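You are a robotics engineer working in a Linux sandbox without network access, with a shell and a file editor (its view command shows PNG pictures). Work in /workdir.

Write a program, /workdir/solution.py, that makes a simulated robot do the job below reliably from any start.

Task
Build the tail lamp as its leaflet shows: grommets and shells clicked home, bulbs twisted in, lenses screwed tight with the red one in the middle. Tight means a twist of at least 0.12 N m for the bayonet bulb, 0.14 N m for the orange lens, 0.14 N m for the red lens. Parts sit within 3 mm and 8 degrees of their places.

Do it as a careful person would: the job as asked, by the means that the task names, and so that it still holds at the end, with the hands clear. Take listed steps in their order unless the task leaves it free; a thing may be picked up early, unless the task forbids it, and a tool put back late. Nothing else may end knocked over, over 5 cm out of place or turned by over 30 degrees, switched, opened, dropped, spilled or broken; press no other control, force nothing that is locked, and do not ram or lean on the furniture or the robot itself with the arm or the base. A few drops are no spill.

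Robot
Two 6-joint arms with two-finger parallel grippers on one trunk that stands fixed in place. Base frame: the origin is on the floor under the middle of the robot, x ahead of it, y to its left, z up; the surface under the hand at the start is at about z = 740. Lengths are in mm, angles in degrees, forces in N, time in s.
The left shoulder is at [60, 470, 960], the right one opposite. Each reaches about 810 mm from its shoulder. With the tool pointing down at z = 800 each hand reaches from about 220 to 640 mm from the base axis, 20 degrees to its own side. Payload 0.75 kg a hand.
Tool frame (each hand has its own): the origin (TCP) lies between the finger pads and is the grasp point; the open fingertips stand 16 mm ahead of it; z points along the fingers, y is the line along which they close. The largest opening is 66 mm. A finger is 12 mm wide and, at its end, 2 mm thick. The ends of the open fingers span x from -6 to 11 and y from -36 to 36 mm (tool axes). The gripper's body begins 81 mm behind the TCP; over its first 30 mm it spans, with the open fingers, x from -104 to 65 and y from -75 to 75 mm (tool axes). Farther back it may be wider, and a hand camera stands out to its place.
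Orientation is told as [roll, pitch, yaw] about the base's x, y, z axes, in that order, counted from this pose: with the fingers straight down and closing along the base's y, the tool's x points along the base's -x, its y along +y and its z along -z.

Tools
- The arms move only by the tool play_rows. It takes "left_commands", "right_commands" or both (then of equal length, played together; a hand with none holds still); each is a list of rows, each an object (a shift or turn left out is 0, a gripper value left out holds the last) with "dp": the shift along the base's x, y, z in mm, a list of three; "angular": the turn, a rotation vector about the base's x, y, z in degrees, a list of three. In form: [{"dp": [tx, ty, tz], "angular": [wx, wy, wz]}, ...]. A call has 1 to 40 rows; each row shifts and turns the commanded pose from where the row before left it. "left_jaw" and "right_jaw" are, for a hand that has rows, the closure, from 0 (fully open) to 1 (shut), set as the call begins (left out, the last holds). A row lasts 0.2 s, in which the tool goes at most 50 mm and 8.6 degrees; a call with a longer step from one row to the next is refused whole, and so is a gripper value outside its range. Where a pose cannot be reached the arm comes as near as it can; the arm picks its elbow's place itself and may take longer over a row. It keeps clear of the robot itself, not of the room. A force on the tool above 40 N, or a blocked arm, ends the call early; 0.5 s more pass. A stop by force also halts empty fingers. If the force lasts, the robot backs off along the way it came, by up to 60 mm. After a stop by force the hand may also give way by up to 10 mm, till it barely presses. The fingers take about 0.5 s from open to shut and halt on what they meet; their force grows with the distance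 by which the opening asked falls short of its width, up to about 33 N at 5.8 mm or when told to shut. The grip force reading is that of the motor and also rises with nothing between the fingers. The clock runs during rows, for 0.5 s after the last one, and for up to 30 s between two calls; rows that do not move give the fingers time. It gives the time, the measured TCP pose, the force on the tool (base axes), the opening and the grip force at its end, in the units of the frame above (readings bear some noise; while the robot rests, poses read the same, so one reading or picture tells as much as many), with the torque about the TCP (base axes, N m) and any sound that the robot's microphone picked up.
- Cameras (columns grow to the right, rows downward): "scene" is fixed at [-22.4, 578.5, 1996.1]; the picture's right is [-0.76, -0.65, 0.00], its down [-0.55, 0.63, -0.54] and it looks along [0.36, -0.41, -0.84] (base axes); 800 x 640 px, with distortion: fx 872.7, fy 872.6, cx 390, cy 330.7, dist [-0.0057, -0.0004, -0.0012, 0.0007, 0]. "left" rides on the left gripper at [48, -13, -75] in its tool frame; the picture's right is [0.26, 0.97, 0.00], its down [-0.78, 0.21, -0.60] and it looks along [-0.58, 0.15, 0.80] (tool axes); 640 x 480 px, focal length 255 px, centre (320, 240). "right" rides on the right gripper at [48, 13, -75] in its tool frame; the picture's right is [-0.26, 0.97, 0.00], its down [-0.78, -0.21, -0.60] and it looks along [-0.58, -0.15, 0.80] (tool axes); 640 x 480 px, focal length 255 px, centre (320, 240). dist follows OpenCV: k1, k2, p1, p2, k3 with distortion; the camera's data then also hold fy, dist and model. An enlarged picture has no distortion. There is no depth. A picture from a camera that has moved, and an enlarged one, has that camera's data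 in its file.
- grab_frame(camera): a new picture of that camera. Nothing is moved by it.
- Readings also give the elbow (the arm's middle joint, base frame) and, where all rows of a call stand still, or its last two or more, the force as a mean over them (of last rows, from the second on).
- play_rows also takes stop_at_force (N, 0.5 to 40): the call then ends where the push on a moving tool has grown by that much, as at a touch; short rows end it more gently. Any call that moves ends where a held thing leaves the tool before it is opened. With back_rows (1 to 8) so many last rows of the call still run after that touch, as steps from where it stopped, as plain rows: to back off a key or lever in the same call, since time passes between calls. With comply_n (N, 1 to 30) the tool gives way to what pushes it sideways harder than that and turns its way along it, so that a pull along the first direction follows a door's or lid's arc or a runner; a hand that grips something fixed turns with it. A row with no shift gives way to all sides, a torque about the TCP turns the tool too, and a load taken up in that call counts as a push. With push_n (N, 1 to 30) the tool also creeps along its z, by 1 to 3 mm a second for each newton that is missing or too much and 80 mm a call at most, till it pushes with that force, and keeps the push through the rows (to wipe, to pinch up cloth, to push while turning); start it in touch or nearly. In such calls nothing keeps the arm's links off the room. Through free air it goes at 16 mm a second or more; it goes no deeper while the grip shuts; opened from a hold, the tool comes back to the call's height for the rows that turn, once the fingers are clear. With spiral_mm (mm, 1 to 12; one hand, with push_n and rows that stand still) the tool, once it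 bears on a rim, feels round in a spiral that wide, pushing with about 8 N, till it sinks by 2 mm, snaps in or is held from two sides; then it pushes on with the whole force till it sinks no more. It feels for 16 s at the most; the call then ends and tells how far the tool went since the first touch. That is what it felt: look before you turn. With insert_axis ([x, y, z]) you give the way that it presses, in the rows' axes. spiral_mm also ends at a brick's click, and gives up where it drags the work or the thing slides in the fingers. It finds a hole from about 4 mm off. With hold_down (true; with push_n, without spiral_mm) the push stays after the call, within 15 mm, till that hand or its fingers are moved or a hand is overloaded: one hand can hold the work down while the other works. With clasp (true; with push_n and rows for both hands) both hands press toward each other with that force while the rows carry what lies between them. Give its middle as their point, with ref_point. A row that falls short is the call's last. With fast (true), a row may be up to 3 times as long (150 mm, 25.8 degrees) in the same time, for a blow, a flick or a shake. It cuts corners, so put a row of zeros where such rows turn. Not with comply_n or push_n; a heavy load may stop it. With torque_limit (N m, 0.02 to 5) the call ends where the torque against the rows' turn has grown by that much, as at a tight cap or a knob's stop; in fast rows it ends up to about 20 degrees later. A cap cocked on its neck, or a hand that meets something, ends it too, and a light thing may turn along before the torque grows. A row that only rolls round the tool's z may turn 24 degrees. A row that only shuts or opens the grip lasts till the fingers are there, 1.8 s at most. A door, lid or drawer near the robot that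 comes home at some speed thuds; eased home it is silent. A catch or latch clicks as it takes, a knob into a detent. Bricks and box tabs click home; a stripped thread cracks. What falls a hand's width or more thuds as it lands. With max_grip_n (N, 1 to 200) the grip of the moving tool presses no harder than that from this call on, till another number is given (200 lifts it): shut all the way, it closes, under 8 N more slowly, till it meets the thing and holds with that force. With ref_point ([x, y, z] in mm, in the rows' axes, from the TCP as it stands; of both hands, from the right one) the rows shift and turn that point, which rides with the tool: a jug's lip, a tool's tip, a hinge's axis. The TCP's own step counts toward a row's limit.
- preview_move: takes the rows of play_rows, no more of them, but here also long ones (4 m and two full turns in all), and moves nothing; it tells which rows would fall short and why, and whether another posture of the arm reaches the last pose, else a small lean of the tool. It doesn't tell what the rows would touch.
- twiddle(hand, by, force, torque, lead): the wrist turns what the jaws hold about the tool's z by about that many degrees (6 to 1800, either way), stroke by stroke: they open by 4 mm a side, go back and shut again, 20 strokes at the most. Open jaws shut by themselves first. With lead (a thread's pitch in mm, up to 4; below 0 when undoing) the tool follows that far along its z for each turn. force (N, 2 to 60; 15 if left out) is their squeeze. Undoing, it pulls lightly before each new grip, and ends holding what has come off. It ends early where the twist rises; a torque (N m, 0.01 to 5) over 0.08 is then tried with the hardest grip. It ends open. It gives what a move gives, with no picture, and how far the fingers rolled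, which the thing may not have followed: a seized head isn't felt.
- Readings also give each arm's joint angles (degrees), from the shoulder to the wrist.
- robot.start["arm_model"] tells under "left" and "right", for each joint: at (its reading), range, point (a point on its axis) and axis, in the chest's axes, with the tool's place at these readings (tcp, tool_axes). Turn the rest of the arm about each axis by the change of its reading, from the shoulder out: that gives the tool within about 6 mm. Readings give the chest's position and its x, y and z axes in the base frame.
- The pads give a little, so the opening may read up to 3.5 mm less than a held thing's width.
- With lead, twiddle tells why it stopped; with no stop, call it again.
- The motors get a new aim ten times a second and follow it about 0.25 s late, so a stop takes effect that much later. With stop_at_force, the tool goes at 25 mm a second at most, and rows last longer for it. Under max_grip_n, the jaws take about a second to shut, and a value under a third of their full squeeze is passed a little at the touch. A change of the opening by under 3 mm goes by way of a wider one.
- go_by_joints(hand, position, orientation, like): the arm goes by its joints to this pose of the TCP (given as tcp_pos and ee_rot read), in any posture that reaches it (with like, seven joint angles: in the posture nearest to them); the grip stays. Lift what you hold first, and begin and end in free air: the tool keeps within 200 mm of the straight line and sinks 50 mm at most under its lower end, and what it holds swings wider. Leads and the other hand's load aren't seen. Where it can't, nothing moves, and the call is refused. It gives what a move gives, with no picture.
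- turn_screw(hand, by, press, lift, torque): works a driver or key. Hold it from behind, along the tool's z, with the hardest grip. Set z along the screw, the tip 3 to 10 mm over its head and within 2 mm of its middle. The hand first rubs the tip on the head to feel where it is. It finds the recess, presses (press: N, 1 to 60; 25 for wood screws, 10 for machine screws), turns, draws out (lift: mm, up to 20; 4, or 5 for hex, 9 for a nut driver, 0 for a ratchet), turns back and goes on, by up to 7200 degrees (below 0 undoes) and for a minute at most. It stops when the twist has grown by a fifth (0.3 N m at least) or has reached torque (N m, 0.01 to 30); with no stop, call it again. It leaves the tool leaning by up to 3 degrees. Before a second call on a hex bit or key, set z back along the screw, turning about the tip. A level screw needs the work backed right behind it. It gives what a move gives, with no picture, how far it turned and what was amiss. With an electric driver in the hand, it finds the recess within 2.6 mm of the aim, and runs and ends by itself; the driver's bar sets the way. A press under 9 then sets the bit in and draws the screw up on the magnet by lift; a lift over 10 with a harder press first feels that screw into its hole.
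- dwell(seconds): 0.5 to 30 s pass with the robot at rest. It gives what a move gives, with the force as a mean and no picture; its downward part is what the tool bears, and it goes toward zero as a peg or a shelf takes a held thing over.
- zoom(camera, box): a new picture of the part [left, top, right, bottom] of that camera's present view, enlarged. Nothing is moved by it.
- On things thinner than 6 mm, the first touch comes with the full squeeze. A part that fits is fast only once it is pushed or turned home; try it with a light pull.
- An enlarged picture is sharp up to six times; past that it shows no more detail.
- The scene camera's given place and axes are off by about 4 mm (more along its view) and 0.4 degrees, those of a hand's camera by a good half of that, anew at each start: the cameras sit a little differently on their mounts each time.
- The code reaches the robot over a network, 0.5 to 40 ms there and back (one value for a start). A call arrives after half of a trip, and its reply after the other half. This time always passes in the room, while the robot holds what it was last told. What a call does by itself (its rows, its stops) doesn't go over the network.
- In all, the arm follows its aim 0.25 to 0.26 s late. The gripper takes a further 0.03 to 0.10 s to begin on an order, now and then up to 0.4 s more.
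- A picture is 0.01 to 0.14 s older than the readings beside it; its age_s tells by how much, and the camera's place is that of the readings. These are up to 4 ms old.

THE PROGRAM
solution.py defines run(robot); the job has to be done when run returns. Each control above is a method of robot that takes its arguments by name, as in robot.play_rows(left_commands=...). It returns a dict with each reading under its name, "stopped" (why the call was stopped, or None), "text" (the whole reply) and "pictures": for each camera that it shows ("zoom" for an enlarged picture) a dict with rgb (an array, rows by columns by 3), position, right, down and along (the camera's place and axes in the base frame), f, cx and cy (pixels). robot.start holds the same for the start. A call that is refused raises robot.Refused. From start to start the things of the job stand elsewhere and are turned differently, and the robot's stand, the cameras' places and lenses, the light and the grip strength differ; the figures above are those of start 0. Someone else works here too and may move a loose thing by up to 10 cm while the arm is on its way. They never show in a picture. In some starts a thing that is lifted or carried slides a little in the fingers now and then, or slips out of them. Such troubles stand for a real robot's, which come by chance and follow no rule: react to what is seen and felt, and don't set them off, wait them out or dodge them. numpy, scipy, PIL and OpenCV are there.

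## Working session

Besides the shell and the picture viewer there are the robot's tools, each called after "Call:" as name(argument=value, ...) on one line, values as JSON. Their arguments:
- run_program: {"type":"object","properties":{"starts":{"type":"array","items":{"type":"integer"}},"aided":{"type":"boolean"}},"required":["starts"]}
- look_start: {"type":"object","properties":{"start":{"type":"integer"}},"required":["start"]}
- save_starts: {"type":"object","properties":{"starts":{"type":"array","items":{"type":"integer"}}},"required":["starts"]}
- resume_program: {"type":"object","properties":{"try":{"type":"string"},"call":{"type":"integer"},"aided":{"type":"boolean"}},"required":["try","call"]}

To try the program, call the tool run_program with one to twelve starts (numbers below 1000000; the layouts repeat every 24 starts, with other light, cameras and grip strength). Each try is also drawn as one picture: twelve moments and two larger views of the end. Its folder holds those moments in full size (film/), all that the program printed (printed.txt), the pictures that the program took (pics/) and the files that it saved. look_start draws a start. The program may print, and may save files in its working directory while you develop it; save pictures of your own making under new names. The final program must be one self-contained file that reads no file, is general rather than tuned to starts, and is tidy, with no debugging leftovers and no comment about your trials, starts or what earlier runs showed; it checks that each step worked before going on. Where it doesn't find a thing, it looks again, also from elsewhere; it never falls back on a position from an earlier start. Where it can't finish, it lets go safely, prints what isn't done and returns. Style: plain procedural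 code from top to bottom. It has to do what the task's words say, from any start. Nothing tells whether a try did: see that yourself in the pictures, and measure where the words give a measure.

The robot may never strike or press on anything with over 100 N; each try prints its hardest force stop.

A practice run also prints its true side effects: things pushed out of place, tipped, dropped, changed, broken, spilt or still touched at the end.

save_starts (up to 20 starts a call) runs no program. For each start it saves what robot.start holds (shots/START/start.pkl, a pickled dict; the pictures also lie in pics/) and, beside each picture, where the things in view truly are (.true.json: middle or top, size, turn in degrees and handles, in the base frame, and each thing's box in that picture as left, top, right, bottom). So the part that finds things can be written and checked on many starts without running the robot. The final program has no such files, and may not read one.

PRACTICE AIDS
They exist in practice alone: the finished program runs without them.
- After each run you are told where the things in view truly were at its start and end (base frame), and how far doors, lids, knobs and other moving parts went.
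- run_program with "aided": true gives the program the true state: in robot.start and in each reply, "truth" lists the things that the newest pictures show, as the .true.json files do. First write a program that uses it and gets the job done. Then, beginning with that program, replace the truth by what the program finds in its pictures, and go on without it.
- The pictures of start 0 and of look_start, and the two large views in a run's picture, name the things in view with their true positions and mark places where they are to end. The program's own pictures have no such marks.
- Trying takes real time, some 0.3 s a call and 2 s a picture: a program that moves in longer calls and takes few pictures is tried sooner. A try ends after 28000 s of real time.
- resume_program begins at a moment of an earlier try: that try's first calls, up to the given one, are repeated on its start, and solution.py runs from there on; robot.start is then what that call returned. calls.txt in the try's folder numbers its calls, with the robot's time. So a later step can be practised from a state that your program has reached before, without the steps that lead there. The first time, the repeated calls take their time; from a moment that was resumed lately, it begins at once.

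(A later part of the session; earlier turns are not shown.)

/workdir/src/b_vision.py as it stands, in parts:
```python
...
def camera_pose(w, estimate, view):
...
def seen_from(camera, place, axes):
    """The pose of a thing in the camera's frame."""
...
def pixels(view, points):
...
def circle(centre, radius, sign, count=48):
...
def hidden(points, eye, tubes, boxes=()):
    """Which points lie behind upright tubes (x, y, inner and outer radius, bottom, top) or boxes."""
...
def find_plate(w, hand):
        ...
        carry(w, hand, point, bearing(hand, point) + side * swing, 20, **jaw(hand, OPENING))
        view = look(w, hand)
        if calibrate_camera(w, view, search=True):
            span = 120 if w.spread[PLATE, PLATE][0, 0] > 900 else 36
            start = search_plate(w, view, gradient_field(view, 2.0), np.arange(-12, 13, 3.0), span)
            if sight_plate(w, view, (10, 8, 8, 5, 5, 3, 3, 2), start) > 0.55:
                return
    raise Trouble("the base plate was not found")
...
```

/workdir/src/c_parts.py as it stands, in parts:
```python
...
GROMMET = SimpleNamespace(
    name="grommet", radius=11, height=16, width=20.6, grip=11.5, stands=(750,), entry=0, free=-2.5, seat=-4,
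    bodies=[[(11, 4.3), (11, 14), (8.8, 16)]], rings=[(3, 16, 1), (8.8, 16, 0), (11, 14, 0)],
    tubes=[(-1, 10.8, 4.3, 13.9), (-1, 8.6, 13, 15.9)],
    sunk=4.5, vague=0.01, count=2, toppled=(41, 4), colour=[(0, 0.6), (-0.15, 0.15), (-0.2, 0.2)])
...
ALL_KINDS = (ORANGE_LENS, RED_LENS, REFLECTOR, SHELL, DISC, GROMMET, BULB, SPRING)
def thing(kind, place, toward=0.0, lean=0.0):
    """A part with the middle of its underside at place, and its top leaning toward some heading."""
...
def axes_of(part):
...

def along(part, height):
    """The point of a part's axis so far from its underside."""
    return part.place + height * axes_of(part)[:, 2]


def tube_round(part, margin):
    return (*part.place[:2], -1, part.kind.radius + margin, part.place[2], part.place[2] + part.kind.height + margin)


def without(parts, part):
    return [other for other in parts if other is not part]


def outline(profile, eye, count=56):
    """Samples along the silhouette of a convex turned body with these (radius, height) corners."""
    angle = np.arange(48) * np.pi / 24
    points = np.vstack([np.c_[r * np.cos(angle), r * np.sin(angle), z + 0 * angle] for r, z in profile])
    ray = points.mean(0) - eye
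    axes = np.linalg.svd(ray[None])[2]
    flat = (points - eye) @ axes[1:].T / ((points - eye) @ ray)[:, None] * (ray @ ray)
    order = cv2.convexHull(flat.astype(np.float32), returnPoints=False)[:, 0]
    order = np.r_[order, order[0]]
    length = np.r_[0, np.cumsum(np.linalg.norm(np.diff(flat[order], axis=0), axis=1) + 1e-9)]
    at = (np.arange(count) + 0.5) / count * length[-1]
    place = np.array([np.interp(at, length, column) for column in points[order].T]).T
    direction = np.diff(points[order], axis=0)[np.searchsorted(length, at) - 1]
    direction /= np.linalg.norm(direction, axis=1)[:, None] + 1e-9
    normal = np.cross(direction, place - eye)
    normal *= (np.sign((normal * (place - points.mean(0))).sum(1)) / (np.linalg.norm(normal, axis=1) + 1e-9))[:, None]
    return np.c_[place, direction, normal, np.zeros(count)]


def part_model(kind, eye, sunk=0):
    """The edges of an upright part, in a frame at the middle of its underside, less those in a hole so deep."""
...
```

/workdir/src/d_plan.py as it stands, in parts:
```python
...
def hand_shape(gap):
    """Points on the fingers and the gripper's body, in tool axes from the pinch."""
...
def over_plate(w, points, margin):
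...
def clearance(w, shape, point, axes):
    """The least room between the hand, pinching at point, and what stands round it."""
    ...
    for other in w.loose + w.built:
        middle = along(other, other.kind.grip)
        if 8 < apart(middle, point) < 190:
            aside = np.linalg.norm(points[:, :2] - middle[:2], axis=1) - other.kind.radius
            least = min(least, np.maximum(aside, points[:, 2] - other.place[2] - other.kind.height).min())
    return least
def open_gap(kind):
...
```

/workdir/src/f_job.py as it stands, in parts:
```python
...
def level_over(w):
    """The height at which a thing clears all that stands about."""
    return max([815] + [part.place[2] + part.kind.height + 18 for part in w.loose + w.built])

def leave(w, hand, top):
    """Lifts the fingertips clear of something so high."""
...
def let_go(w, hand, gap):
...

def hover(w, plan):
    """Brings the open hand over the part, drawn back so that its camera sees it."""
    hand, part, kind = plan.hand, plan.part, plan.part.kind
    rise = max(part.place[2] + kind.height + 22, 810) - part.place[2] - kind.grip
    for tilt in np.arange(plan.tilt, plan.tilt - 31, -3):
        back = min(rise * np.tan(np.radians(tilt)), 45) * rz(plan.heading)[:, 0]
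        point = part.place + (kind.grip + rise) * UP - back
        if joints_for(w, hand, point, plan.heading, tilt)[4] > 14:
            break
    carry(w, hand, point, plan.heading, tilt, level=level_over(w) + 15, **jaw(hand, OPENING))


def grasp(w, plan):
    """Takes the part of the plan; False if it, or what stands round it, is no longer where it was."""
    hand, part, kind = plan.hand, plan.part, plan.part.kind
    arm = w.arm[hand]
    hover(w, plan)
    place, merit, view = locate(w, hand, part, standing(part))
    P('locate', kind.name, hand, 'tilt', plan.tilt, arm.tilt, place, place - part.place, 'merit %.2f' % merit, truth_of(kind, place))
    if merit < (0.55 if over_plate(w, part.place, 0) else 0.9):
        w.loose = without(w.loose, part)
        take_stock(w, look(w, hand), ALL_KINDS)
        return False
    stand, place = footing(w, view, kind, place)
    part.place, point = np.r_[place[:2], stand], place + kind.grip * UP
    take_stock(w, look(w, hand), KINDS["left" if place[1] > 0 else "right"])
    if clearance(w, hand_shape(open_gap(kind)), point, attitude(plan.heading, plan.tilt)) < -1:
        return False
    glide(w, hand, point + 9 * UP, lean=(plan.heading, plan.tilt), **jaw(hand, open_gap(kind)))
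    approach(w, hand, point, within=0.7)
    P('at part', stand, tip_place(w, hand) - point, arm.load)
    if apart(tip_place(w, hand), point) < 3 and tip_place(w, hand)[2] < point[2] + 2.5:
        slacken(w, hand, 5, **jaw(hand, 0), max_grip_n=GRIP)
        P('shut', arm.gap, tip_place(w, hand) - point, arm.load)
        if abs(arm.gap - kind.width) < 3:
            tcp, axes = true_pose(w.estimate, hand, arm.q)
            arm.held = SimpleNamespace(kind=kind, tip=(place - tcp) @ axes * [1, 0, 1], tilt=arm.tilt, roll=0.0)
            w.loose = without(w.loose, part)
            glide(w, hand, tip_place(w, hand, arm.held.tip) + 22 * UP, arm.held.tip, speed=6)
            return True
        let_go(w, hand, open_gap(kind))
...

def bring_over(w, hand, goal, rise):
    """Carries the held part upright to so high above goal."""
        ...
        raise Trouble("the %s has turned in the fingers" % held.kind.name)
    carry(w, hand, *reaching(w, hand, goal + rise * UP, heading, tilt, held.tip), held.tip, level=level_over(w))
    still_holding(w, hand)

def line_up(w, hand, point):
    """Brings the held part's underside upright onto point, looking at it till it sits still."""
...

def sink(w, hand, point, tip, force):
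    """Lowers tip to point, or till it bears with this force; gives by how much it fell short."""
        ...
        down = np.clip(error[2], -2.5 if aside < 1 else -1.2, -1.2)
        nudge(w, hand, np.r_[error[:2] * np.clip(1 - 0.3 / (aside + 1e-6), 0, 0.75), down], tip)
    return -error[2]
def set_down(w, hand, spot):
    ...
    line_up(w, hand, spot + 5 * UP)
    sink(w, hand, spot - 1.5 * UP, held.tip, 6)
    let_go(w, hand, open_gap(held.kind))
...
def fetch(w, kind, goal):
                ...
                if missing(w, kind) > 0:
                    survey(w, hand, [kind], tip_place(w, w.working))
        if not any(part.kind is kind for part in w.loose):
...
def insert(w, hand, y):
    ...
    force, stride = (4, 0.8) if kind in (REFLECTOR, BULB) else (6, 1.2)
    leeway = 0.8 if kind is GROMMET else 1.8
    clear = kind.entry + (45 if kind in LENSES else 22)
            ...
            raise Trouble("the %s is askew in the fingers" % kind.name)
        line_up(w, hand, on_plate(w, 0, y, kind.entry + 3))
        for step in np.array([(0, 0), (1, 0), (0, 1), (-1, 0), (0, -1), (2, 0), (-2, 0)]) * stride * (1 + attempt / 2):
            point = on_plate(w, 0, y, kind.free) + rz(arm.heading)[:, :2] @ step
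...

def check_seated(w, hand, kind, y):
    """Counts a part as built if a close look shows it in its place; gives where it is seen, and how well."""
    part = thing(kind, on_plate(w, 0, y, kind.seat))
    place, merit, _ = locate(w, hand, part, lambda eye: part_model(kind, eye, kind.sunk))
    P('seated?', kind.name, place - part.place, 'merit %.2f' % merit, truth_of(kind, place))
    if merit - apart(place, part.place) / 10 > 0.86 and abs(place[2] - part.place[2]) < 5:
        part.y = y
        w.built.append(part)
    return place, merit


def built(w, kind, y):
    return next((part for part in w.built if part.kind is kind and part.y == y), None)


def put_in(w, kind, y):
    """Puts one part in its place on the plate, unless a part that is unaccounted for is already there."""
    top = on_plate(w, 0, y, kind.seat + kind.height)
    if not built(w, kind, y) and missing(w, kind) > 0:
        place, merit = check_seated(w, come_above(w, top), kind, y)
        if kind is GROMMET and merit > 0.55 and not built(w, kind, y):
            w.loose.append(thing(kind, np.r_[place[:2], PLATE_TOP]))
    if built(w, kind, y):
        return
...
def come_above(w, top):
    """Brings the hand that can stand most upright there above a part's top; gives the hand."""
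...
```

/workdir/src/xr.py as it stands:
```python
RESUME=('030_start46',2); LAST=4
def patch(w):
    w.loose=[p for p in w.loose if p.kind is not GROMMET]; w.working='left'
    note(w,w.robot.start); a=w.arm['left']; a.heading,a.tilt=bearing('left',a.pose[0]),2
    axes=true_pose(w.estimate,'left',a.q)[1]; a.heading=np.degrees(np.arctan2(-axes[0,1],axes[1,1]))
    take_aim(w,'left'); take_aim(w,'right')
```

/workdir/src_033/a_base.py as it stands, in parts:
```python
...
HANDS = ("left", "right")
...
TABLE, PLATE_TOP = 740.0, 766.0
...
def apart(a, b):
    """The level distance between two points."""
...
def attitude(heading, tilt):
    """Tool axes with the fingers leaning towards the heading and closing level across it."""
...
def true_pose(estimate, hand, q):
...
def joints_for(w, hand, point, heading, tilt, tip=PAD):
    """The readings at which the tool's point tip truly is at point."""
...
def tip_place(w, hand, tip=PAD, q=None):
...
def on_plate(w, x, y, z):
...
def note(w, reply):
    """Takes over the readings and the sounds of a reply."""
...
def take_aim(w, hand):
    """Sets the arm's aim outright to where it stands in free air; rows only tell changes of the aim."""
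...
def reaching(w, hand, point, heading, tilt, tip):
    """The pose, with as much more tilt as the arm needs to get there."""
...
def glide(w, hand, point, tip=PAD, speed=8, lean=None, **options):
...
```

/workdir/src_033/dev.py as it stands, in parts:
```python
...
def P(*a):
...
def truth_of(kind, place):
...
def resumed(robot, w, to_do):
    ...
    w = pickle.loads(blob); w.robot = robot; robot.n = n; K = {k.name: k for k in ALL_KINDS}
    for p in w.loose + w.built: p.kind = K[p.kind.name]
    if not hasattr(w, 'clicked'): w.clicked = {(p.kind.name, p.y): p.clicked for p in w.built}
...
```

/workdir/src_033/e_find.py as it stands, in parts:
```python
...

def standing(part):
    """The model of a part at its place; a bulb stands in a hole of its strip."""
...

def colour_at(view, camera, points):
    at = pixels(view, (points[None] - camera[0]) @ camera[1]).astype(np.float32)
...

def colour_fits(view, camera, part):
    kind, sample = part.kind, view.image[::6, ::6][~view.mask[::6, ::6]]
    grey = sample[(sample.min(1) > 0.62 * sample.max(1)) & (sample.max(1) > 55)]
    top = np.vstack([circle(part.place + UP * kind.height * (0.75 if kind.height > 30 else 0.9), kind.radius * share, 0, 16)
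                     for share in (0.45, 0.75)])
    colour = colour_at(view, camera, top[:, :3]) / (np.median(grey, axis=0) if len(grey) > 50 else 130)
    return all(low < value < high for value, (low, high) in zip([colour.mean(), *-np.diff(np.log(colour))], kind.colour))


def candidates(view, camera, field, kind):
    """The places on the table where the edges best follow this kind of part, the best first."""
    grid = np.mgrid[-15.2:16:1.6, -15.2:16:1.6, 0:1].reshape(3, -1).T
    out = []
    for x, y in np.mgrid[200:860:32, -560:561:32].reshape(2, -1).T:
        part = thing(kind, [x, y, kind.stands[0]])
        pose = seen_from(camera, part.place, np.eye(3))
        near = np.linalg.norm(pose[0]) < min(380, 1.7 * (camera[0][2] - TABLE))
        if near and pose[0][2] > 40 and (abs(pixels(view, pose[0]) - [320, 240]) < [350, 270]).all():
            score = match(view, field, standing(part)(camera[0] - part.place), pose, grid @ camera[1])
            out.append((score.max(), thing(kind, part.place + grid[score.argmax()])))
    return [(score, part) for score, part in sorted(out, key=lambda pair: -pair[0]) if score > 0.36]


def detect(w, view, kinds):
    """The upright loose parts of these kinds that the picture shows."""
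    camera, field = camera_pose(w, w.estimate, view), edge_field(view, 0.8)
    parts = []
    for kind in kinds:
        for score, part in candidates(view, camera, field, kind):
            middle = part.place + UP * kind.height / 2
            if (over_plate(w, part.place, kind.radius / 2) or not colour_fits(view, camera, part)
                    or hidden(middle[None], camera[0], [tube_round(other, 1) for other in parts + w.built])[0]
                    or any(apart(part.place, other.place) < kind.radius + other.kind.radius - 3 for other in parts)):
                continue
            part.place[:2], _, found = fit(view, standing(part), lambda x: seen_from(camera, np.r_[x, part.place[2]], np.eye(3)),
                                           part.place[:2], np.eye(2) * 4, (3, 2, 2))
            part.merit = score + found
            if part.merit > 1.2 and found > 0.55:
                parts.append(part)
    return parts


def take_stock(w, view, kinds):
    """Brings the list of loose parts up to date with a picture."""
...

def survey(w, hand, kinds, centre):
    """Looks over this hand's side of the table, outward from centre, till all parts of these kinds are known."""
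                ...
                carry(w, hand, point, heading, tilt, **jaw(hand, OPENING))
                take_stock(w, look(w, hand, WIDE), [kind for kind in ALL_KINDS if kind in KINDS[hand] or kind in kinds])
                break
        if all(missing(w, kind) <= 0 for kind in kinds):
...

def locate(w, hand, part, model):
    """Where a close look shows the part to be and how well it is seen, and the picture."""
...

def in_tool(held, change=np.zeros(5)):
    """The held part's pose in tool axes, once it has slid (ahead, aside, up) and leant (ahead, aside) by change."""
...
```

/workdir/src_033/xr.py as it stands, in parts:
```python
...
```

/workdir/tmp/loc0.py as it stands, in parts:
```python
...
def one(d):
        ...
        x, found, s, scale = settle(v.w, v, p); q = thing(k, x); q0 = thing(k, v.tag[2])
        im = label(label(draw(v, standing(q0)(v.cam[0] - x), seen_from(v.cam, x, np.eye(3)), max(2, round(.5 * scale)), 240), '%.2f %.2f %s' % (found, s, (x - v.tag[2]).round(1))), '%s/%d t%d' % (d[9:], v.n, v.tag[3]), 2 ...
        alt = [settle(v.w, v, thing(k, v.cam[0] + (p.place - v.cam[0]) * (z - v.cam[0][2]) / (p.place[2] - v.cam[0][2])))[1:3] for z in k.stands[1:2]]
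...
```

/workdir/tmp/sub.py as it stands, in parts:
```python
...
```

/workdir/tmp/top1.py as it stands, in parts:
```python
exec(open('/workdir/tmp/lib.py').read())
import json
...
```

View /workdir/start0/pics/000_scene.png

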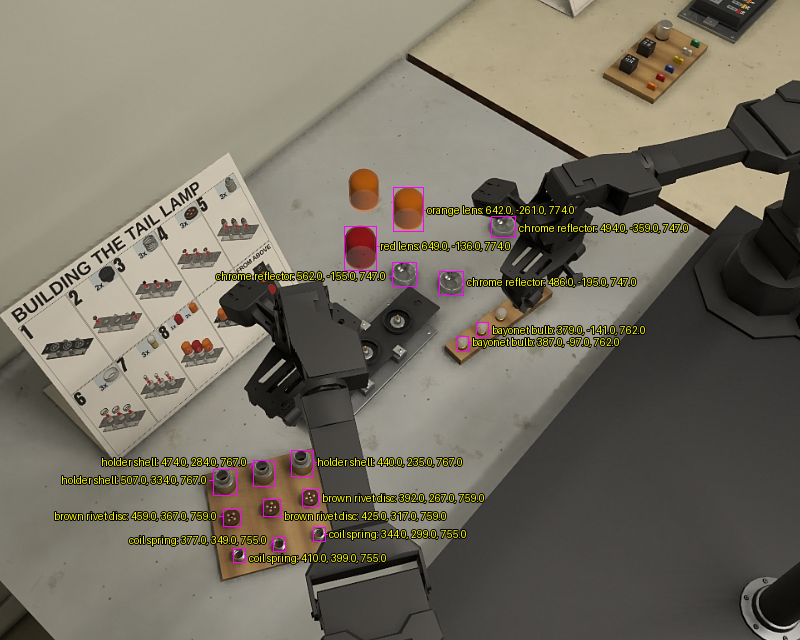

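```bash
cd /workdir; cat > tmp/ed1.py <<'EOF'
exec(open('/workdir/tmp/sub.py').read())
between(C,'def along(part','def tube_round','''def along(part, height):
    """The point of a part's axis so far from its underside."""
    return part.place + height * axes_of(part)[:, 2]


def middle_of(part):
    return along(part, part.kind.height / 2)


def top_of(part):
    """The height of a part's highest point."""
    return along(part, part.kind.height)[2] + part.kind.radius * np.sin(np.radians(part.lean))


def moved(part, change):
    """The part once its middle has shifted (x, y, z) and it has swung and leant further by change."""
    out = thing(part.kind, part.place, part.toward + change[3], part.lean + change[4])
    out.place += middle_of(part) + change[:3] - middle_of(out)
    return out


def leaning(part, lean, rise):
    """The part leaning by so much towards each side in turn, its middle over the same spot and its underside risen."""
    lift = rise + part.kind.height / 2 * (np.cos(np.radians(lean)) - 1)
    return [moved(part, [0, 0, lift, toward, lean]) for toward in range(0, 360, 15)]


def crowded(part, others):
    return any(apart(middle_of(part), middle_of(other)) < part.kind.radius + other.kind.radius - 3 for other in others)


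''')
sub(D,'''        middle = along(other, other.kind.grip)
        if 8 < apart(middle, point) < 190:
            aside = np.linalg.norm(points[:, :2] - middle[:2], axis=1) - other.kind.radius
            least = min(least, np.maximum(aside, points[:, 2] - other.place[2] - other.kind.height).min())''',
'''        pinch = along(other, other.kind.grip)
        if 8 < apart(pinch, point) < 190:
            aside = np.linalg.norm(points[:, :2] - pinch[:2], axis=1) - other.kind.radius
            least = min(least, np.maximum(aside, points[:, 2] - top_of(other)).min())''')
between(E,'def standing(part)','def colour_at','''def model_of(part):
    """The model of a part at its place; a bulb stands in a hole of its strip, and built parts sit in the plate."""
    kind, height = part.kind, part.place[2]
    sunk = 0 if part.lean else kind.sunk * (height > 760) + 10 * (kind is BULB and abs(height - BULB.stands[0]) < 1)
    return lambda eye: part_model(kind, eye, sunk)


''')
between(E,'def colour_fits','def take_stock','''def colour_fits(view, camera, part):
    kind, sample = part.kind, view.image[::6, ::6][~view.mask[::6, ::6]]
    grey = sample[(sample.min(1) > 0.62 * sample.max(1)) & (sample.max(1) > 55)]
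    top = along(part, kind.height * (0.75 if kind.height > 30 else 0.6 if part.lean else 0.9))
    top = np.vstack([circle(top, kind.radius * share, 0, 16) for share in (0.45, 0.75)])
    colour = colour_at(view, camera, top[:, :3]) / (np.median(grey, axis=0) if len(grey) > 50 else 130)
    return all(low < value < high for value, (low, high) in zip([colour.mean(), *-np.diff(np.log(colour))], kind.colour))


def candidates(view, camera, field, shapes):
    """The places on the table where the edges best follow one of these parts, the best first."""
    steps = np.arange(-15.2, 16, 1.6)
    shifts, out = grid(steps, steps, [0]), []
    for spot in grid(range(200, 860, 32), range(-560, 561, 32), [0]):
        place = seen_from(camera, spot + shapes[0].place, np.eye(3))[0]
        near = np.linalg.norm(place) < min(380, 1.7 * (camera[0][2] - TABLE))
        if near and place[2] > 40 and (abs(pixels(view, place) - [320, 240]) < [350, 270]).all():
            for shape in shapes:
                pose = seen_from(camera, spot + shape.place, axes_of(shape))
                score = match(view, field, model_of(shape)(-pose[1].T @ pose[0]), pose, shifts @ camera[1])
                out.append((score.max(), moved(shape, np.r_[spot + shifts[score.argmax()], 0, 0])))
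    return [(score, part) for score, part in sorted(out, key=lambda pair: -pair[0]) if score > 0.36]


def plausible(w, view, camera, part, others):
    """Whether a loose part could be there, among the others, and has the colour that the picture shows there."""
    return not (over_plate(w, middle_of(part), part.kind.radius / 2) or crowded(part, others)
                or hidden(middle_of(part)[None], camera[0], [tube_round(other, 1) for other in others + w.built])[0]
                or not colour_fits(view, camera, part))


def detect(w, view, kinds):
    """The upright loose parts of these kinds that the picture shows."""
    camera, field = camera_pose(w, w.estimate, view), edge_field(view, 0.8)
    parts = []
    for kind in kinds:
        for score, part in candidates(view, camera, field, [thing(kind, kind.stands[0] * UP)]):
            if plausible(w, view, camera, part, parts):
                part.place[:2], _, found = fit(view, model_of(part),
                                               lambda x: seen_from(camera, np.r_[x, part.place[2]], np.eye(3)),
                                               part.place[:2], np.eye(2) * 4, (3, 2, 2))
                part.merit = score + found
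                if part.merit > 1.2 and found > 0.55:
                    parts.append(part)
    return parts


def seek_toppled(w, view, kind):
    """Adds a part of this kind that the picture shows toppled on the table, if a close look bears it out."""
    camera, tried = camera_pose(w, w.estimate, view), []
    shapes = leaning(thing(kind, TABLE * UP), *kind.toppled)
    for _, guess in candidates(view, camera, edge_field(view, 0.8 + kind.radius / 30), shapes):
        if len(tried) < 3 and plausible(w, view, camera, guess, w.loose + tried):
            tried.append(guess)
            part = locate(w, view.hand, [moved(guess, [0, 0, 0, swing, 0]) for swing in (0, -15, 15, 165, 180, 195)])[0]
            P('toppled?', kind.name, middle_of(part), '%.0f %.0f score %.2f merit %.2f' % (part.toward, part.lean, _, part.merit))
            if part.merit > 1.1:
                return w.loose.append(part)


''')
sub(E,'def survey(w, hand, kinds, centre):','def survey(w, hand, kinds, centre, toppled=False):')
sub(E,'''                take_stock(w, look(w, hand, WIDE), [kind for kind in ALL_KINDS if kind in KINDS[hand] or kind in kinds])
''','''                view = look(w, hand, WIDE)
                take_stock(w, view, [kind for kind in ALL_KINDS if kind in KINDS[hand] or kind in kinds])
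                for kind in kinds if toppled else []:
                    if kind.toppled and missing(w, kind) > 0:
                        seek_toppled(w, view, kind)
''')
between(E,'def locate(w','def in_tool','''def fitted(view, camera, part):
    """The part shifted, and if it leans also turned, to where the picture shows it; its merit tells how well."""
    steps, free = np.arange(-8.4, 8.5, 0.7), np.array([1, 1, 1, part.lean > 0, part.lean > 0])

    def pose_of(x):
        shifted = moved(part, x * free)
        return seen_from(camera, shifted.place, axes_of(shifted))

    merit, change = settle(view, model_of(part), pose_of, [3, 3, 2, 6, 3], [np.zeros(5)], grid(steps, steps, [0]), 0.004)
    seen = moved(part, change * free)
    seen.merit = merit
    return seen


def locate(w, hand, guesses):
    """The part as a close look shows it, going by the best of these guesses, and the picture."""
    kind = guesses[0].kind
    view = close_look(w, hand, middle_of(guesses[0]), np.hypot(kind.radius, kind.height / 2) + 10)
    camera = camera_pose(w, w.estimate, view)
    return max((fitted(view, camera, guess) for guess in guesses), key=lambda part: part.merit), view


def footing(w, view, part):
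    """The height of what a part rests on, and the part's place on it along the line of sight."""
    kind, place, camera = part.kind, part.place, camera_pose(w, w.estimate, view)
    ring = circle(place, kind.radius + 3, 0)[:, :3]
    red, _, blue = colour_at(view, camera, ring[~hidden(ring, camera[0], [tube_round(thing(kind, place), 1)])])
    if over_plate(w, place, 0):
        stands = [place[2]]
    elif part.lean:
        stands = [TABLE + kind.toppled[1]]
    else:
        stands = kind.stands if red > 1.35 * blue else [TABLE]
    stand = min(stands, key=lambda z: abs(z - place[2] - 2))
    ray = middle_of(part) - camera[0]
    return stand, place + ray * (np.clip(place[2], stand - 1.5, stand + 1.5) - place[2]) / ray[2]


''')
sub(F,'[part.place[2] + part.kind.height + 18 for part in w.loose + w.built]','[top_of(part) + 18 for part in w.loose + w.built]')
between(F,'def hover(','def bring_over','''def hover(w, plan):
    """Brings the open hand over the part, drawn back so that its camera sees it."""
    hand, pinch = plan.hand, along(plan.part, plan.part.kind.grip)
    rise = max(top_of(plan.part) + 22, 810) - pinch[2]
    for tilt in np.arange(plan.tilt, plan.tilt - 31, -3):
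        point = pinch + rise * UP - np.clip(rise * np.tan(np.radians(tilt)), -45, 45) * rz(plan.heading)[:, 0]
        if joints_for(w, hand, point, plan.heading, tilt)[4] > 14:
            break
    carry(w, hand, point, plan.heading, tilt, level=level_over(w) + 15, **jaw(hand, OPENING))


def lift(w, hand):
    """Lifts the part just taken, first drawing it out from under the plate's edge."""
    held, plate = w.arm[hand].held, w.estimate[PLATE]
    here = tip_place(w, hand, held.tip)
    edge = on_plate(w, *np.clip(((here - plate[:3]) @ rz(plate[3]))[:2], [-35, -155], [35, 155]), 0)
    if 1 < apart(here, edge) < held.kind.radius + 4:
        here[:2] = edge[:2] + (here - edge)[:2] / apart(here, edge) * (held.kind.radius + 7)
        glide(w, hand, here + 3 * UP, held.tip, speed=3)
    glide(w, hand, here + 22 * UP, held.tip, speed=6)


def grasp(w, plan):
    """Takes the part of the plan; False if it, or what stands round it, is no longer as it was."""
    hand, kind, arm = plan.hand, plan.part.kind, w.arm[plan.hand]
    hover(w, plan)
    part, view = locate(w, hand, [plan.part])
    P('locate', kind.name, hand, 'tilt', plan.tilt, arm.tilt, part.place, part.place - plan.part.place, 'merit %.2f' % part.merit, '%.0f %.0f' % (part.toward, part.lean), truth_of(kind, part.place))
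    w.loose = without(w.loose, plan.part)
    if part.merit < 0.9:
        take_stock(w, look(w, hand), ALL_KINDS)
        return False
    stand, place = footing(w, view, part)
    part.place = np.r_[place[:2], stand]
    w.loose.append(part)
    point, heading = along(part, kind.grip) + place - part.place, plan.heading + part.toward - plan.part.toward
    take_stock(w, look(w, hand), KINDS["left" if place[1] > 0 else "right"])
    if clearance(w, hand_shape(open_gap(kind)), point, attitude(heading, plan.tilt)) < -1:
        return False
    glide(w, hand, point + 9 * UP, lean=(heading, plan.tilt), **jaw(hand, open_gap(kind)))
    approach(w, hand, point, within=0.7)
    P('at part', stand, tip_place(w, hand) - point, arm.load)
    if apart(tip_place(w, hand), point) < 3 and tip_place(w, hand)[2] < point[2] + 2.5:
        slacken(w, hand, 5, **jaw(hand, 0), max_grip_n=GRIP)
        P('shut', arm.gap, tip_place(w, hand) - point, arm.load)
        if abs(arm.gap - kind.width) < 3:
            tcp, axes = true_pose(w.estimate, hand, arm.q)
            arm.held = SimpleNamespace(kind=kind, tip=(place - tcp) @ axes * [1, 0, 1], roll=0.0,
                                       tilt=arm.tilt + part.lean * np.cos(np.radians(heading - part.toward)))
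            w.loose = without(w.loose, part)
            lift(w, hand)
            return True
        let_go(w, hand, open_gap(kind))
    leave(w, hand, top_of(part))
    return False


''')
sub(F,'''    carry(w, hand, *reaching(w, hand, goal + rise * UP, heading, tilt, held.tip), held.tip, level=level_over(w))
''','''    level = level_over(w) + held.kind.radius * abs(np.sin(np.radians(held.tilt - w.arm[hand].tilt)))
    carry(w, hand, *reaching(w, hand, goal + rise * UP, heading, tilt, held.tip), held.tip, level=level)
''')
sub(F,'def sink(w, hand, point, tip, force):','def sink(w, hand, point, tip, force, steer=0.75):')
sub(F,'0, 0.75), down]','0, steer), down]')
sub(F,'sink(w, hand, spot - 1.5 * UP, held.tip, 6)','sink(w, hand, spot - 1.5 * UP, held.tip, 5, steer=0)')
sub(F,'survey(w, hand, [kind], tip_place(w, w.working))','survey(w, hand, [kind], tip_place(w, w.working), toppled=True)')
sub(F,'leeway = 0.8 if kind is GROMMET else 1.8','leeway = 0.8 if kind in (GROMMET, REFLECTOR) else 1.8')
sub(F,'''        line_up(w, hand, on_plate(w, 0, y, kind.entry + 3))
''','''        if kind in LENSES:
            approach(w, hand, on_plate(w, 0, y, REFLECTOR.seat + REFLECTOR.height + 4), held.tip, within=1.2)
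        line_up(w, hand, on_plate(w, 0, y, kind.entry + 3))
''')
between(F,'def check_seated','def built','''def check_seated(w, hand, kind, y):
    """Counts a part as built if a close look shows it in its place."""
    part = thing(kind, on_plate(w, 0, y, kind.seat))
    seen = locate(w, hand, [part])[0]
    P('seated?', kind.name, seen.place - part.place, 'merit %.2f' % seen.merit, truth_of(kind, seen.place))
    if seen.merit - apart(seen.place, part.place) / 10 > 0.86 and abs(seen.place[2] - part.place[2]) < 5:
        part.y = y
        w.built.append(part)


def check_cocked(w, hand, y):
    """Counts a grommet as loose if a close look shows it standing or leaning on the rim of its hole."""
    part = thing(GROMMET, on_plate(w, 0, y, 0))
    seen = locate(w, hand, [part] + leaning(part, 20, 0) + leaning(part, 38, 2))[0]
    P('cocked?', seen.place - part.place, 'merit %.2f %.0f %.0f' % (seen.merit, seen.toward, seen.lean), truth_of(GROMMET, seen.place))
    if seen.merit > 1:
        w.loose.append(seen)


''')
sub(F,'''        place, merit = check_seated(w, come_above(w, top), kind, y)
        if kind is GROMMET and merit > 0.55 and not built(w, kind, y):
            w.loose.append(thing(kind, np.r_[place[:2], PLATE_TOP]))
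''','''        check_seated(w, come_above(w, top), kind, y)
        if kind is GROMMET and not built(w, kind, y):
            check_cocked(w, w.working, y)
''')
sub('/workdir/src/dev.py',"    for p in w.loose + w.built: p.kind = K[p.kind.name]","    for p in w.loose + w.built: p.kind = K[p.kind.name]; p.toward = getattr(p, 'toward', 0.0); p.lean = getattr(p, 'lean', 0.0)")
EOF
python3 tmp/ed1.py; grep -n "standing(" src/*.py; cat runs/034_start52/calls.txt | sed -n 100,112p | cut -c1-150; grep -n "STEP" runs/033_start49/notes.txt | tail -4; sed -n '/==== STEP 2[5-9] /,$p' runs/033_start49/notes.txt | grep -n -B6 -A3 -m1 TROUBLE | cut -c1-220
```

```text
100 153.3 s play_rows
101 154.1 s play_rows
102 155.2 s play_rows
103 155.3 s zoom
104 156.4 s play_rows
105 156.4 s zoom
106 162.0 s dwell
107 162.0 s zoom
426:[645 815s] ==== STEP 24 tighten bulb -82.0
443:[665 854s] ==== STEP 25 put_in orange lens 82.0
455:[688 884s] ==== STEP 26 put_in red lens 0.0
468:[714 915s] ==== STEP 27 put_in orange lens -82.0
26-[714 915s] ==== STEP 27 put_in orange lens -82.0
27-[715 919s]   carried 2.4
28-[716 919s] locate orange lens right tilt 44 44 [ 730.8 -190.3  741.2] [-0.9 -1.   1.2] merit 1.88 TRUE [732.0, -186.0, 774.0] tilt 0
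29-[721 925s] at part 740.0 [-0.6 -0.  -0. ] 1.1
30-[722 926s] shut 55.9 [1.1 0.1 1.2] 0.3
31-[724 931s] STOPPED stopped in row 9 (right hand): the held thing left the tool; the commanded pose is now the measured one
32:[724 931s] TROUBLE stopped in row 9 (right hand): the held thing left the tool; the commanded pose is now the measured one
33-[725 931s] LOST orange lens [ 700.9 -168.9  900.1] [('orange lens', [725.0, -235.0, 768.0], 90, 4.0), ('red lens', [495.0, 25.0, 804.0], 0, -75.0)]
34-[729 938s]   carried 0.7
35-[730 938s] over right 4 plate 0.97
```

```bash
cd /workdir; echo "RESUME=('033_start52',2); LAST=4" > src/xr.py; ./build.sh src/f_job.py src/xr.py src/dev.py
```

```text
(no output)
```

Call:
resume_program(try="033_start52", call=76, aided=true)

```text
start 52: the program ran to its end; ended at 301 s after 91 calls; force stops 0; side effects: none; picture: runs/035_start52/film.png
truly, at the start (base frame, mm): coil spring middle [454.0, 342.0, 755.0], turned -98.0 degrees; brown rivet disc middle [512.0, 334.0, 759.0], turned -98.0 degrees; chrome reflector middle [604.0, -199.0, 747.0], turned -108.0 degrees; coil spring middle [446.0, 283.0, 755.0], turned -28.0 degrees; brown rivet disc middle [503.0, 275.0, 759.0], turned -73.0 degrees; chrome reflector middle [518.0, -198.0, 747.0], turned -81.0 degrees; coil spring middle [437.0, 224.0, 755.0], turned 42.0 degrees; brown rivet disc middle [495.0, 215.0, 759.0], turned -48.0 degrees; chrome reflector middle [548.0, -381.0, 747.0], turned -77.0 degrees; holder shell middle [569.0, 326.0, 767.0], turned -98.0 degrees; bayonet bulb middle [427.0, -163.0, 762.0], turned -90.0 degrees; orange lens middle [719.0, -231.0, 774.0], turned -68.0 degrees; holder shell middle [561.0, 267.0,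 767.0], turned -98.0 degrees; bayonet bulb middle [427.0, -208.0, 762.0], turned -90.0 degrees; red lens middle [651.0, -103.0, 774.0], turned -120.0 degrees; holder shell middle [552.0, 207.0, 767.0], turned -98.0 degrees
truly, at the end (base frame, mm): coil spring middle [454.0, 342.0, 755.0], turned -98.0 degrees; brown rivet disc middle [512.0, 334.0, 759.0], turned -98.0 degrees; chrome reflector middle [604.0, -199.0, 747.0], turned -108.0 degrees; coil spring middle [446.0, 283.0, 755.0], turned -28.0 degrees; brown rivet disc middle [503.0, 275.0, 759.0], turned -73.0 degrees; chrome reflector middle [518.0, -198.0, 747.0], turned -81.0 degrees; coil spring middle [437.0, 224.0, 755.0], turned 42.0 degrees; brown rivet disc middle [495.0, 215.0, 759.0], turned -48.0 degrees; chrome reflector middle [548.0, -381.0, 747.0], turned -77.0 degrees; holder shell middle [569.0, 326.0, 767.0], turned -98.0 degrees; bayonet bulb middle [427.0, -164.0, 762.0], turned -90.0 degrees; orange lens middle [719.0, -231.0, 774.0], turned -68.0 degrees; holder shell middle [561.0, 267.0, 767.0], turned -98.0 degrees; bayonet bulb middle [427.0, -209.0, 762.0], turned -90.0 degrees; red lens middle [651.0, -103.0, 774.0], turned -120.0 degrees; holder shell middle [552.0, 207.0, 767.0], turned -98.0 degrees
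The tail lamp is built.
```

```bash
cd /workdir; cat runs/035_start52/notes.txt | cut -c1-200
```

```text
[76 0s] ==== STEP 2 put_in grommet 136.0
[77 128s]   carried 0.7
[78 128s] locate grommet right tilt 2 2 [ 428.2 -300.2  750.1] [-0.   0.3  0.1] merit 1.56 0 0 
[84 135s] at part 750 [-0.9 -0.3  0.5] 1.6
[85 136s] shut 20.7 [-1.9 -0.4  0.5] -0.4
[87 143s]   carried 3.1
[88 143s] held grommet near [ 0.  -0.4  0.1 -1.3  0.8] 0.002 1.40 far [-0.2 -0.4  0.5 -1.6  0.9] -0.002 1.44
[96 151s] held grommet near [-0.   0.   0.  -0.2  0.5] 0.001 1.42 far [-0.1  0.   0.1 -0.2  0.5] 0.000 1.42
[96 151s]   sink [0.1 0.1 5.9] 0.4 20.6
[97 152s]   sink [-0.1 -0.4  4.3] 0.7 20.6
[98 153s]   sink [0.2 0.1 2.8] 2.6 20.6
[99 154s]   sink [0.4 0.2 2.7] 6.3 20.7
[102 163s]   carried 3.5
[103 168s]   carried 2.6
[104 168s] locate grommet left tilt 2 2 [363.7  29.3 740. ] [-6.3 -0.7  0. ] merit 0.01 0 0 
[106 172s]   carried 1.7
[108 172s] toppled? grommet [350.3  84.4 750.5] 361 39 score 0.64 merit 0.91
[109 172s] toppled? grommet [540.8 -85.7 750.1] 359 45 score 0.51 merit 0.49
[110 172s] toppled? grommet [538.3 126.6 750.3] -2 44 score 0.48 merit 0.42
[111 187s]   carried 1.7
[113 187s] toppled? grommet [353.2  84.7 747.7] 193 38 score 0.69 merit 1.01
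[114 187s] toppled? grommet [457.7  66.7 750.5] 0 41 score 0.54 merit 0.86
[115 187s] toppled? grommet [452.6 134.5 750.1] 180 39 score 0.49 merit 0.51
[116 200s]   carried 1.8
[118 200s] toppled? grommet [349.2  85.6 752.5] 87 44 score 0.64 merit 0.94
[119 200s] toppled? grommet [542.6  77.2 750.3] 26 42 score 0.42 merit 0.48
[120 213s]   carried 2.9
[122 213s] toppled? grommet [350.2  84.1 750.2] 136 40 score 0.71 merit 0.99
[123 213s] toppled? grommet [460.3  94.9 750.3] 360 48 score 0.51 merit 0.93
[124 213s] toppled? grommet [456.4  61.6 750.2] 13 42 score 0.50 merit 0.75
[125 225s]   carried 1.5
[127 236s]   carried 1.4
[129 247s]   carried 2.7
[131 247s] toppled? grommet [347.5  87.8 752.8] 88 39 score 0.66 merit 0.93
[132 258s]   carried 3.0
[134 263s]   carried 1.4
[135 263s] locate grommet left tilt 2 2 [348.4  83.8 742.4] [ 5.8 -9.7 -7.6] merit 1.50 0 0 
[141 269s] at part 740.0 [-0.2  0.3 -0.6] 0.7
[142 271s] shut 20.3 [-0.7  0.2 -0.4] -0.1
[144 276s]   carried 2.5
[145 276s] plate 0.79 tilt 2.0 q [34.6 45.9 66.7  1.  67.4 -2.4]
[146 276s] held grommet near [ 1.5  0.5  1.1 -1.7 -0.2] 0.002 1.27 far [ 1.   0.3  2.1 -2.  -0.2] -0.007 1.33
[153 282s] held grommet near [-0.1  0.   0.2 -0.2 -0.4] 0.005 1.15 far [-0.3 -0.   0.5 -0.6 -0.6] 0.002 1.21
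[153 282s]   sink [0.3 0.3 5.4] 1.1 20.3
[154 284s]   sink [-0.1  0.   2.5] 1.1 20.3
[155 284s]   sink [ 0.  -0.1  2.2] 2.4 20.3
[156 285s]   sink [ 0.7 -0.6 -0.1] 1.9 20.3
[159 288s] seated? grommet [-0.1  0.5 -0. ] merit 1.35 
[159 288s] ==== STEP 3 click_home grommet 136.0
[163 293s]   sink [-0.3  0.4  3.1] 1.4 0.0
[164 294s]   sink [0.2 0.1 2.2] 2.5 0.0
[165 295s] HEARD snap
[165 295s]   sink [ 0.2 -0.1  1.2] 5.0 0.0
[166 296s] ALL DONE
[167 301s]   carried 3.6
```

```bash
cd /workdir; cat > tmp/t1.py <<'EOF'
exec(open('/workdir/tmp/lib.py').read())
ims=[]
L,V,S=load('035_start52')
for v in V:
    if v.n in (108,113,118,122,131,135):
        prep(v); ims.append(label(cv2.resize(v.rgb[...,::-1],(400,300)),str(v.n)))
    if v.n in (105,107,112,117,121,130):
        prep(v); field=edge_field(v,0.8)
        for z in (750,740):
            c=[(s,p) for s,p in candidates(v,v.cam,field,[thing(GROMMET,z*UP)]) if apart(p.place,np.array([349,85]))<20][:1]
            for s,p in c:
                x,_,found=fit(v,model_of(p),lambda x: seen_from(v.cam,np.r_[x,z],np.eye(3)),p.place[:2],np.eye(2)*4,(3,2,2))
                print(v.n,z,'%.2f %.2f'%(s,found),x,colour_fits(v,v.cam,p))
L,V,S=load('033_start52')
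for v in V:
    if 106<v.n<125 and v.rgb is None if hasattr(v,'rgb') else 106<v.n<118:
        prep(v); field=edge_field(v,0.8)
        for z in (750,740):
            c=[(s,p) for s,p in candidates(v,v.cam,field,[thing(GROMMET,z*UP)]) if apart(p.place,np.array([349,85]))<20][:1]
            for s,p in c:
                x,_,found=fit(v,model_of(p),lambda x: seen_from(v.cam,np.r_[x,z],np.eye(3)),p.place[:2],np.eye(2)*4,(3,2,2))
                print('033',v.n,z,'%.2f %.2f'%(s,found),x,colour_fits(v,v.cam,p))
        at=pixels(v,seen_from(v.cam,np.array([350,85,748.]),np.eye(3))[0]).astype(int)
        if (at>40).all() and (at<[600,440]).all() and len(ims)<9: ims.append(label(cv2.resize(v.rgb[at[1]-36:at[1]+36,at[0]-48:at[0]+48,::-1],(400,300),interpolation=cv2.INTER_CUBIC),'033 %d'%v.n))
mosaic([(255*(i/255.)**0.6).astype(np.uint8) for i in ims],3,'/workdir/tmp/m.png')
EOF
python3 tmp/t1.py
```

```text
105 750 0.62 0.47 [347.72  82.61] True
105 740 0.73 0.79 [349.83  84.06] True
107 750 0.78 0.54 [350.16  83.58] True
107 740 0.81 0.98 [350.27  84.46] True
112 750 0.81 0.49 [347.58  83.66] True
112 740 0.79 0.73 [351.68  84.46] True
117 750 0.78 0.45 [349.38  88.56] True
117 740 0.82 0.76 [349.4   84.78] True
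121 750 0.78 0.54 [345.88  87.59] True
121 740 0.79 0.72 [350.6   84.14] True
130 750 0.73 0.49 [348.06  93.56] True
130 740 0.82 0.74 [347.92  85.86] True
033 107 750 0.41 0.19 [348.95  82.5 ] True
033 107 740 0.46 0.27 [351.16  84.02] True
033 109 750 0.62 0.34 [351.59  83.19] True
033 109 740 0.63 0.43 [351.75  83.91] True
033 111 750 0.64 0.40 [347.1   83.89] True
033 111 740 0.66 0.38 [352.44  83.87] True
033 113 750 0.66 0.48 [350.02  89.45] True
033 113 740 0.66 0.55 [350.28  85.62] True
033 115 750 0.66 0.50 [345.86  89.24] True
033 115 740 0.64 0.55 [351.23  84.8 ] True
```

View /workdir/tmp/m.png

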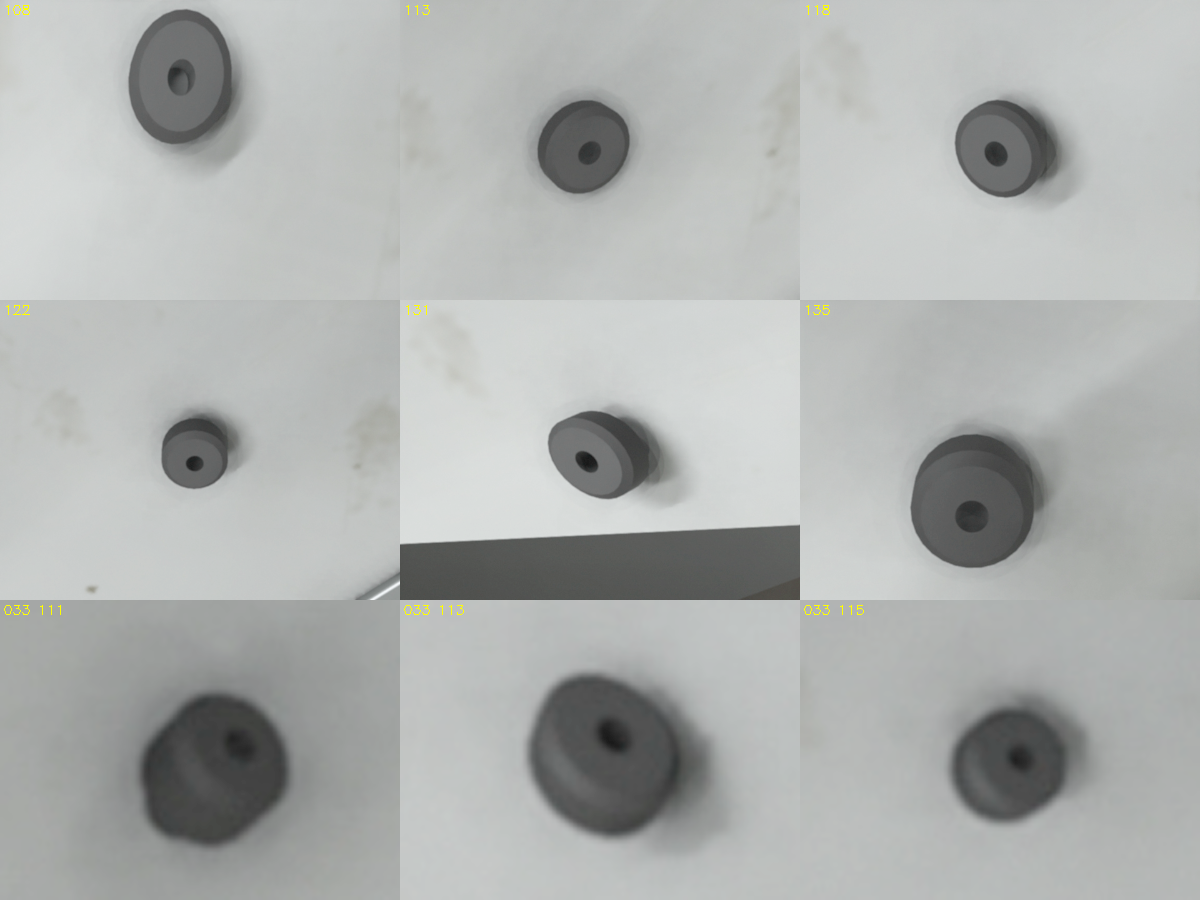

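```bash
cd /workdir; cat > tmp/ed2.py <<'EOF'
exec(open('/workdir/tmp/sub.py').read())
between(E,'def seek_toppled','def take_stock','''def postures(kind, spot):
    """A part over this spot of the table in all the ways it may rest there."""
    part = thing(kind, np.r_[spot[:2], TABLE])
    return [part] + (leaning(part, *kind.toppled) if kind.toppled else [])


def seek_stray(w, view, kind):
    """Adds a part of this kind that the picture shows upright or toppled on the table, if a close look bears it out."""
    camera, tried = camera_pose(w, w.estimate, view), []
    for _, guess in candidates(view, camera, edge_field(view, 0.8 + kind.radius / 30), postures(kind, np.zeros(2))):
        ray = middle_of(guess) - camera[0]
        masked = over_plate(w, camera[0] + ray * (PLATE_TOP - camera[0][2]) / ray[2], 10)
        if len(tried) < 3 and not masked and plausible(w, view, camera, guess, w.loose + tried):
            tried.append(guess)
            part = locate(w, view.hand, postures(kind, middle_of(guess)))[0]
            P('stray?', kind.name, middle_of(part), '%.0f %.0f score %.2f merit %.2f' % (part.toward, part.lean, _, part.merit))
            if part.merit > 1.1:
                w.loose.append(part)
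                return


''')
sub(E,'def survey(w, hand, kinds, centre, toppled=False):','def survey(w, hand, kinds, centre, stray=False):')
sub(E,'''                for kind in kinds if toppled else []:
                    if kind.toppled and missing(w, kind) > 0:
                        seek_toppled(w, view, kind)
''','''                if stray and missing(w, kinds[0]) > 0:
                    seek_stray(w, view, kinds[0])
''')
sub(F,'toppled=True','stray=True')
sub(F,'''        take_stock(w, look(w, hand), ALL_KINDS)
        return False
''','''        view = look(w, hand)
        take_stock(w, view, ALL_KINDS)
        if missing(w, kind) > 0:
            seek_stray(w, view, kind)
        return False
''')
EOF
python3 tmp/ed2.py; grep -n "STEP\|TROUBLE" runs/030_start46/notes.txt | head -8; cat > src/xr.py <<'EOF'
RESUME=('033_start52',2); LAST=4
def patch(w):
    w.loose=[p for p in w.loose if p.kind is not GROMMET]+[thing(GROMMET,[370,30,740])]; w.working='left'
    note(w,w.robot.start)
    for h in HANDS:
        a=w.arm[h]; axes=true_pose(w.estimate,h,a.q)[1]; a.heading=np.degrees(np.arctan2(-axes[0,1],axes[1,1])); a.tilt=np.degrees(np.arctan2(-axes[2,0],-axes[2,2]))
        take_aim(w,h)
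EOF
./build.sh src/f_job.py src/xr.py src/dev.py
```

```text
12:[39 80s] ==== STEP 0 put_in grommet -136.0
23:[61 110s] ==== STEP 1 click_home grommet -136.0
29:[69 118s] ==== STEP 2 put_in grommet 136.0
45:[113 181s] TROUBLE the grommet is not in its place
50:[246 454s] TROUBLE no grommet was found
55:[380 725s] TROUBLE no grommet was found
60:[514 987s] TROUBLE no grommet was found
```

Call:
resume_program(try="033_start52", call=105, aided=true)

```text
start 52: the program ran to its end; ended at 394 s after 73 calls; force stops 0; side effects: none; picture: runs/036_start52/film.png
truly, at the start (base frame, mm): coil spring middle [454.0, 342.0, 755.0], turned -98.0 degrees; brown rivet disc middle [512.0, 334.0, 759.0], turned -98.0 degrees; chrome reflector middle [604.0, -199.0, 747.0], turned -108.0 degrees; coil spring middle [446.0, 283.0, 755.0], turned -28.0 degrees; brown rivet disc middle [503.0, 275.0, 759.0], turned -73.0 degrees; chrome reflector middle [518.0, -198.0, 747.0], turned -81.0 degrees; coil spring middle [437.0, 224.0, 755.0], turned 42.0 degrees; brown rivet disc middle [495.0, 215.0, 759.0], turned -48.0 degrees; chrome reflector middle [548.0, -381.0, 747.0], turned -77.0 degrees; holder shell middle [569.0, 326.0, 767.0], turned -98.0 degrees; bayonet bulb middle [427.0, -163.0, 762.0], turned -90.0 degrees; orange lens middle [719.0, -231.0, 774.0], turned -68.0 degrees; holder shell middle [561.0, 267.0, 767.0], turned -98.0 degrees; bayonet bulb middle [427.0, -208.0, 762.0], turned -90.0 degrees; red lens middle [651.0, -103.0, 774.0], turned -120.0 degrees; holder shell middle [552.0, 207.0, 767.0], turned -98.0 degrees
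truly, at the end (base frame, mm): coil spring middle [454.0, 342.0, 755.0], turned -98.0 degrees; brown rivet disc middle [512.0, 334.0, 759.0], turned -98.0 degrees; chrome reflector middle [604.0, -199.0, 747.0], turned -108.0 degrees; coil spring middle [446.0, 283.0, 755.0], turned -28.0 degrees; brown rivet disc middle [503.0, 275.0, 759.0], turned -73.0 degrees; chrome reflector middle [518.0, -198.0, 747.0], turned -81.0 degrees; coil spring middle [437.0, 224.0, 755.0], turned 42.0 degrees; brown rivet disc middle [495.0, 215.0, 759.0], turned -48.0 degrees; chrome reflector middle [548.0, -381.0, 747.0], turned -77.0 degrees; holder shell middle [569.0, 326.0, 767.0], turned -98.0 degrees; bayonet bulb middle [427.0, -164.0, 762.0], turned -90.0 degrees; orange lens middle [719.0, -231.0, 774.0], turned -68.0 degrees; holder shell middle [561.0, 267.0, 767.0], turned -98.0 degrees; bayonet bulb middle [427.0, -209.0, 762.0], turned -90.0 degrees; red lens middle [651.0, -103.0, 774.0], turned -120.0 degrees; holder shell middle [552.0, 207.0, 767.0], turned -98.0 degrees
The tail lamp is built.
```

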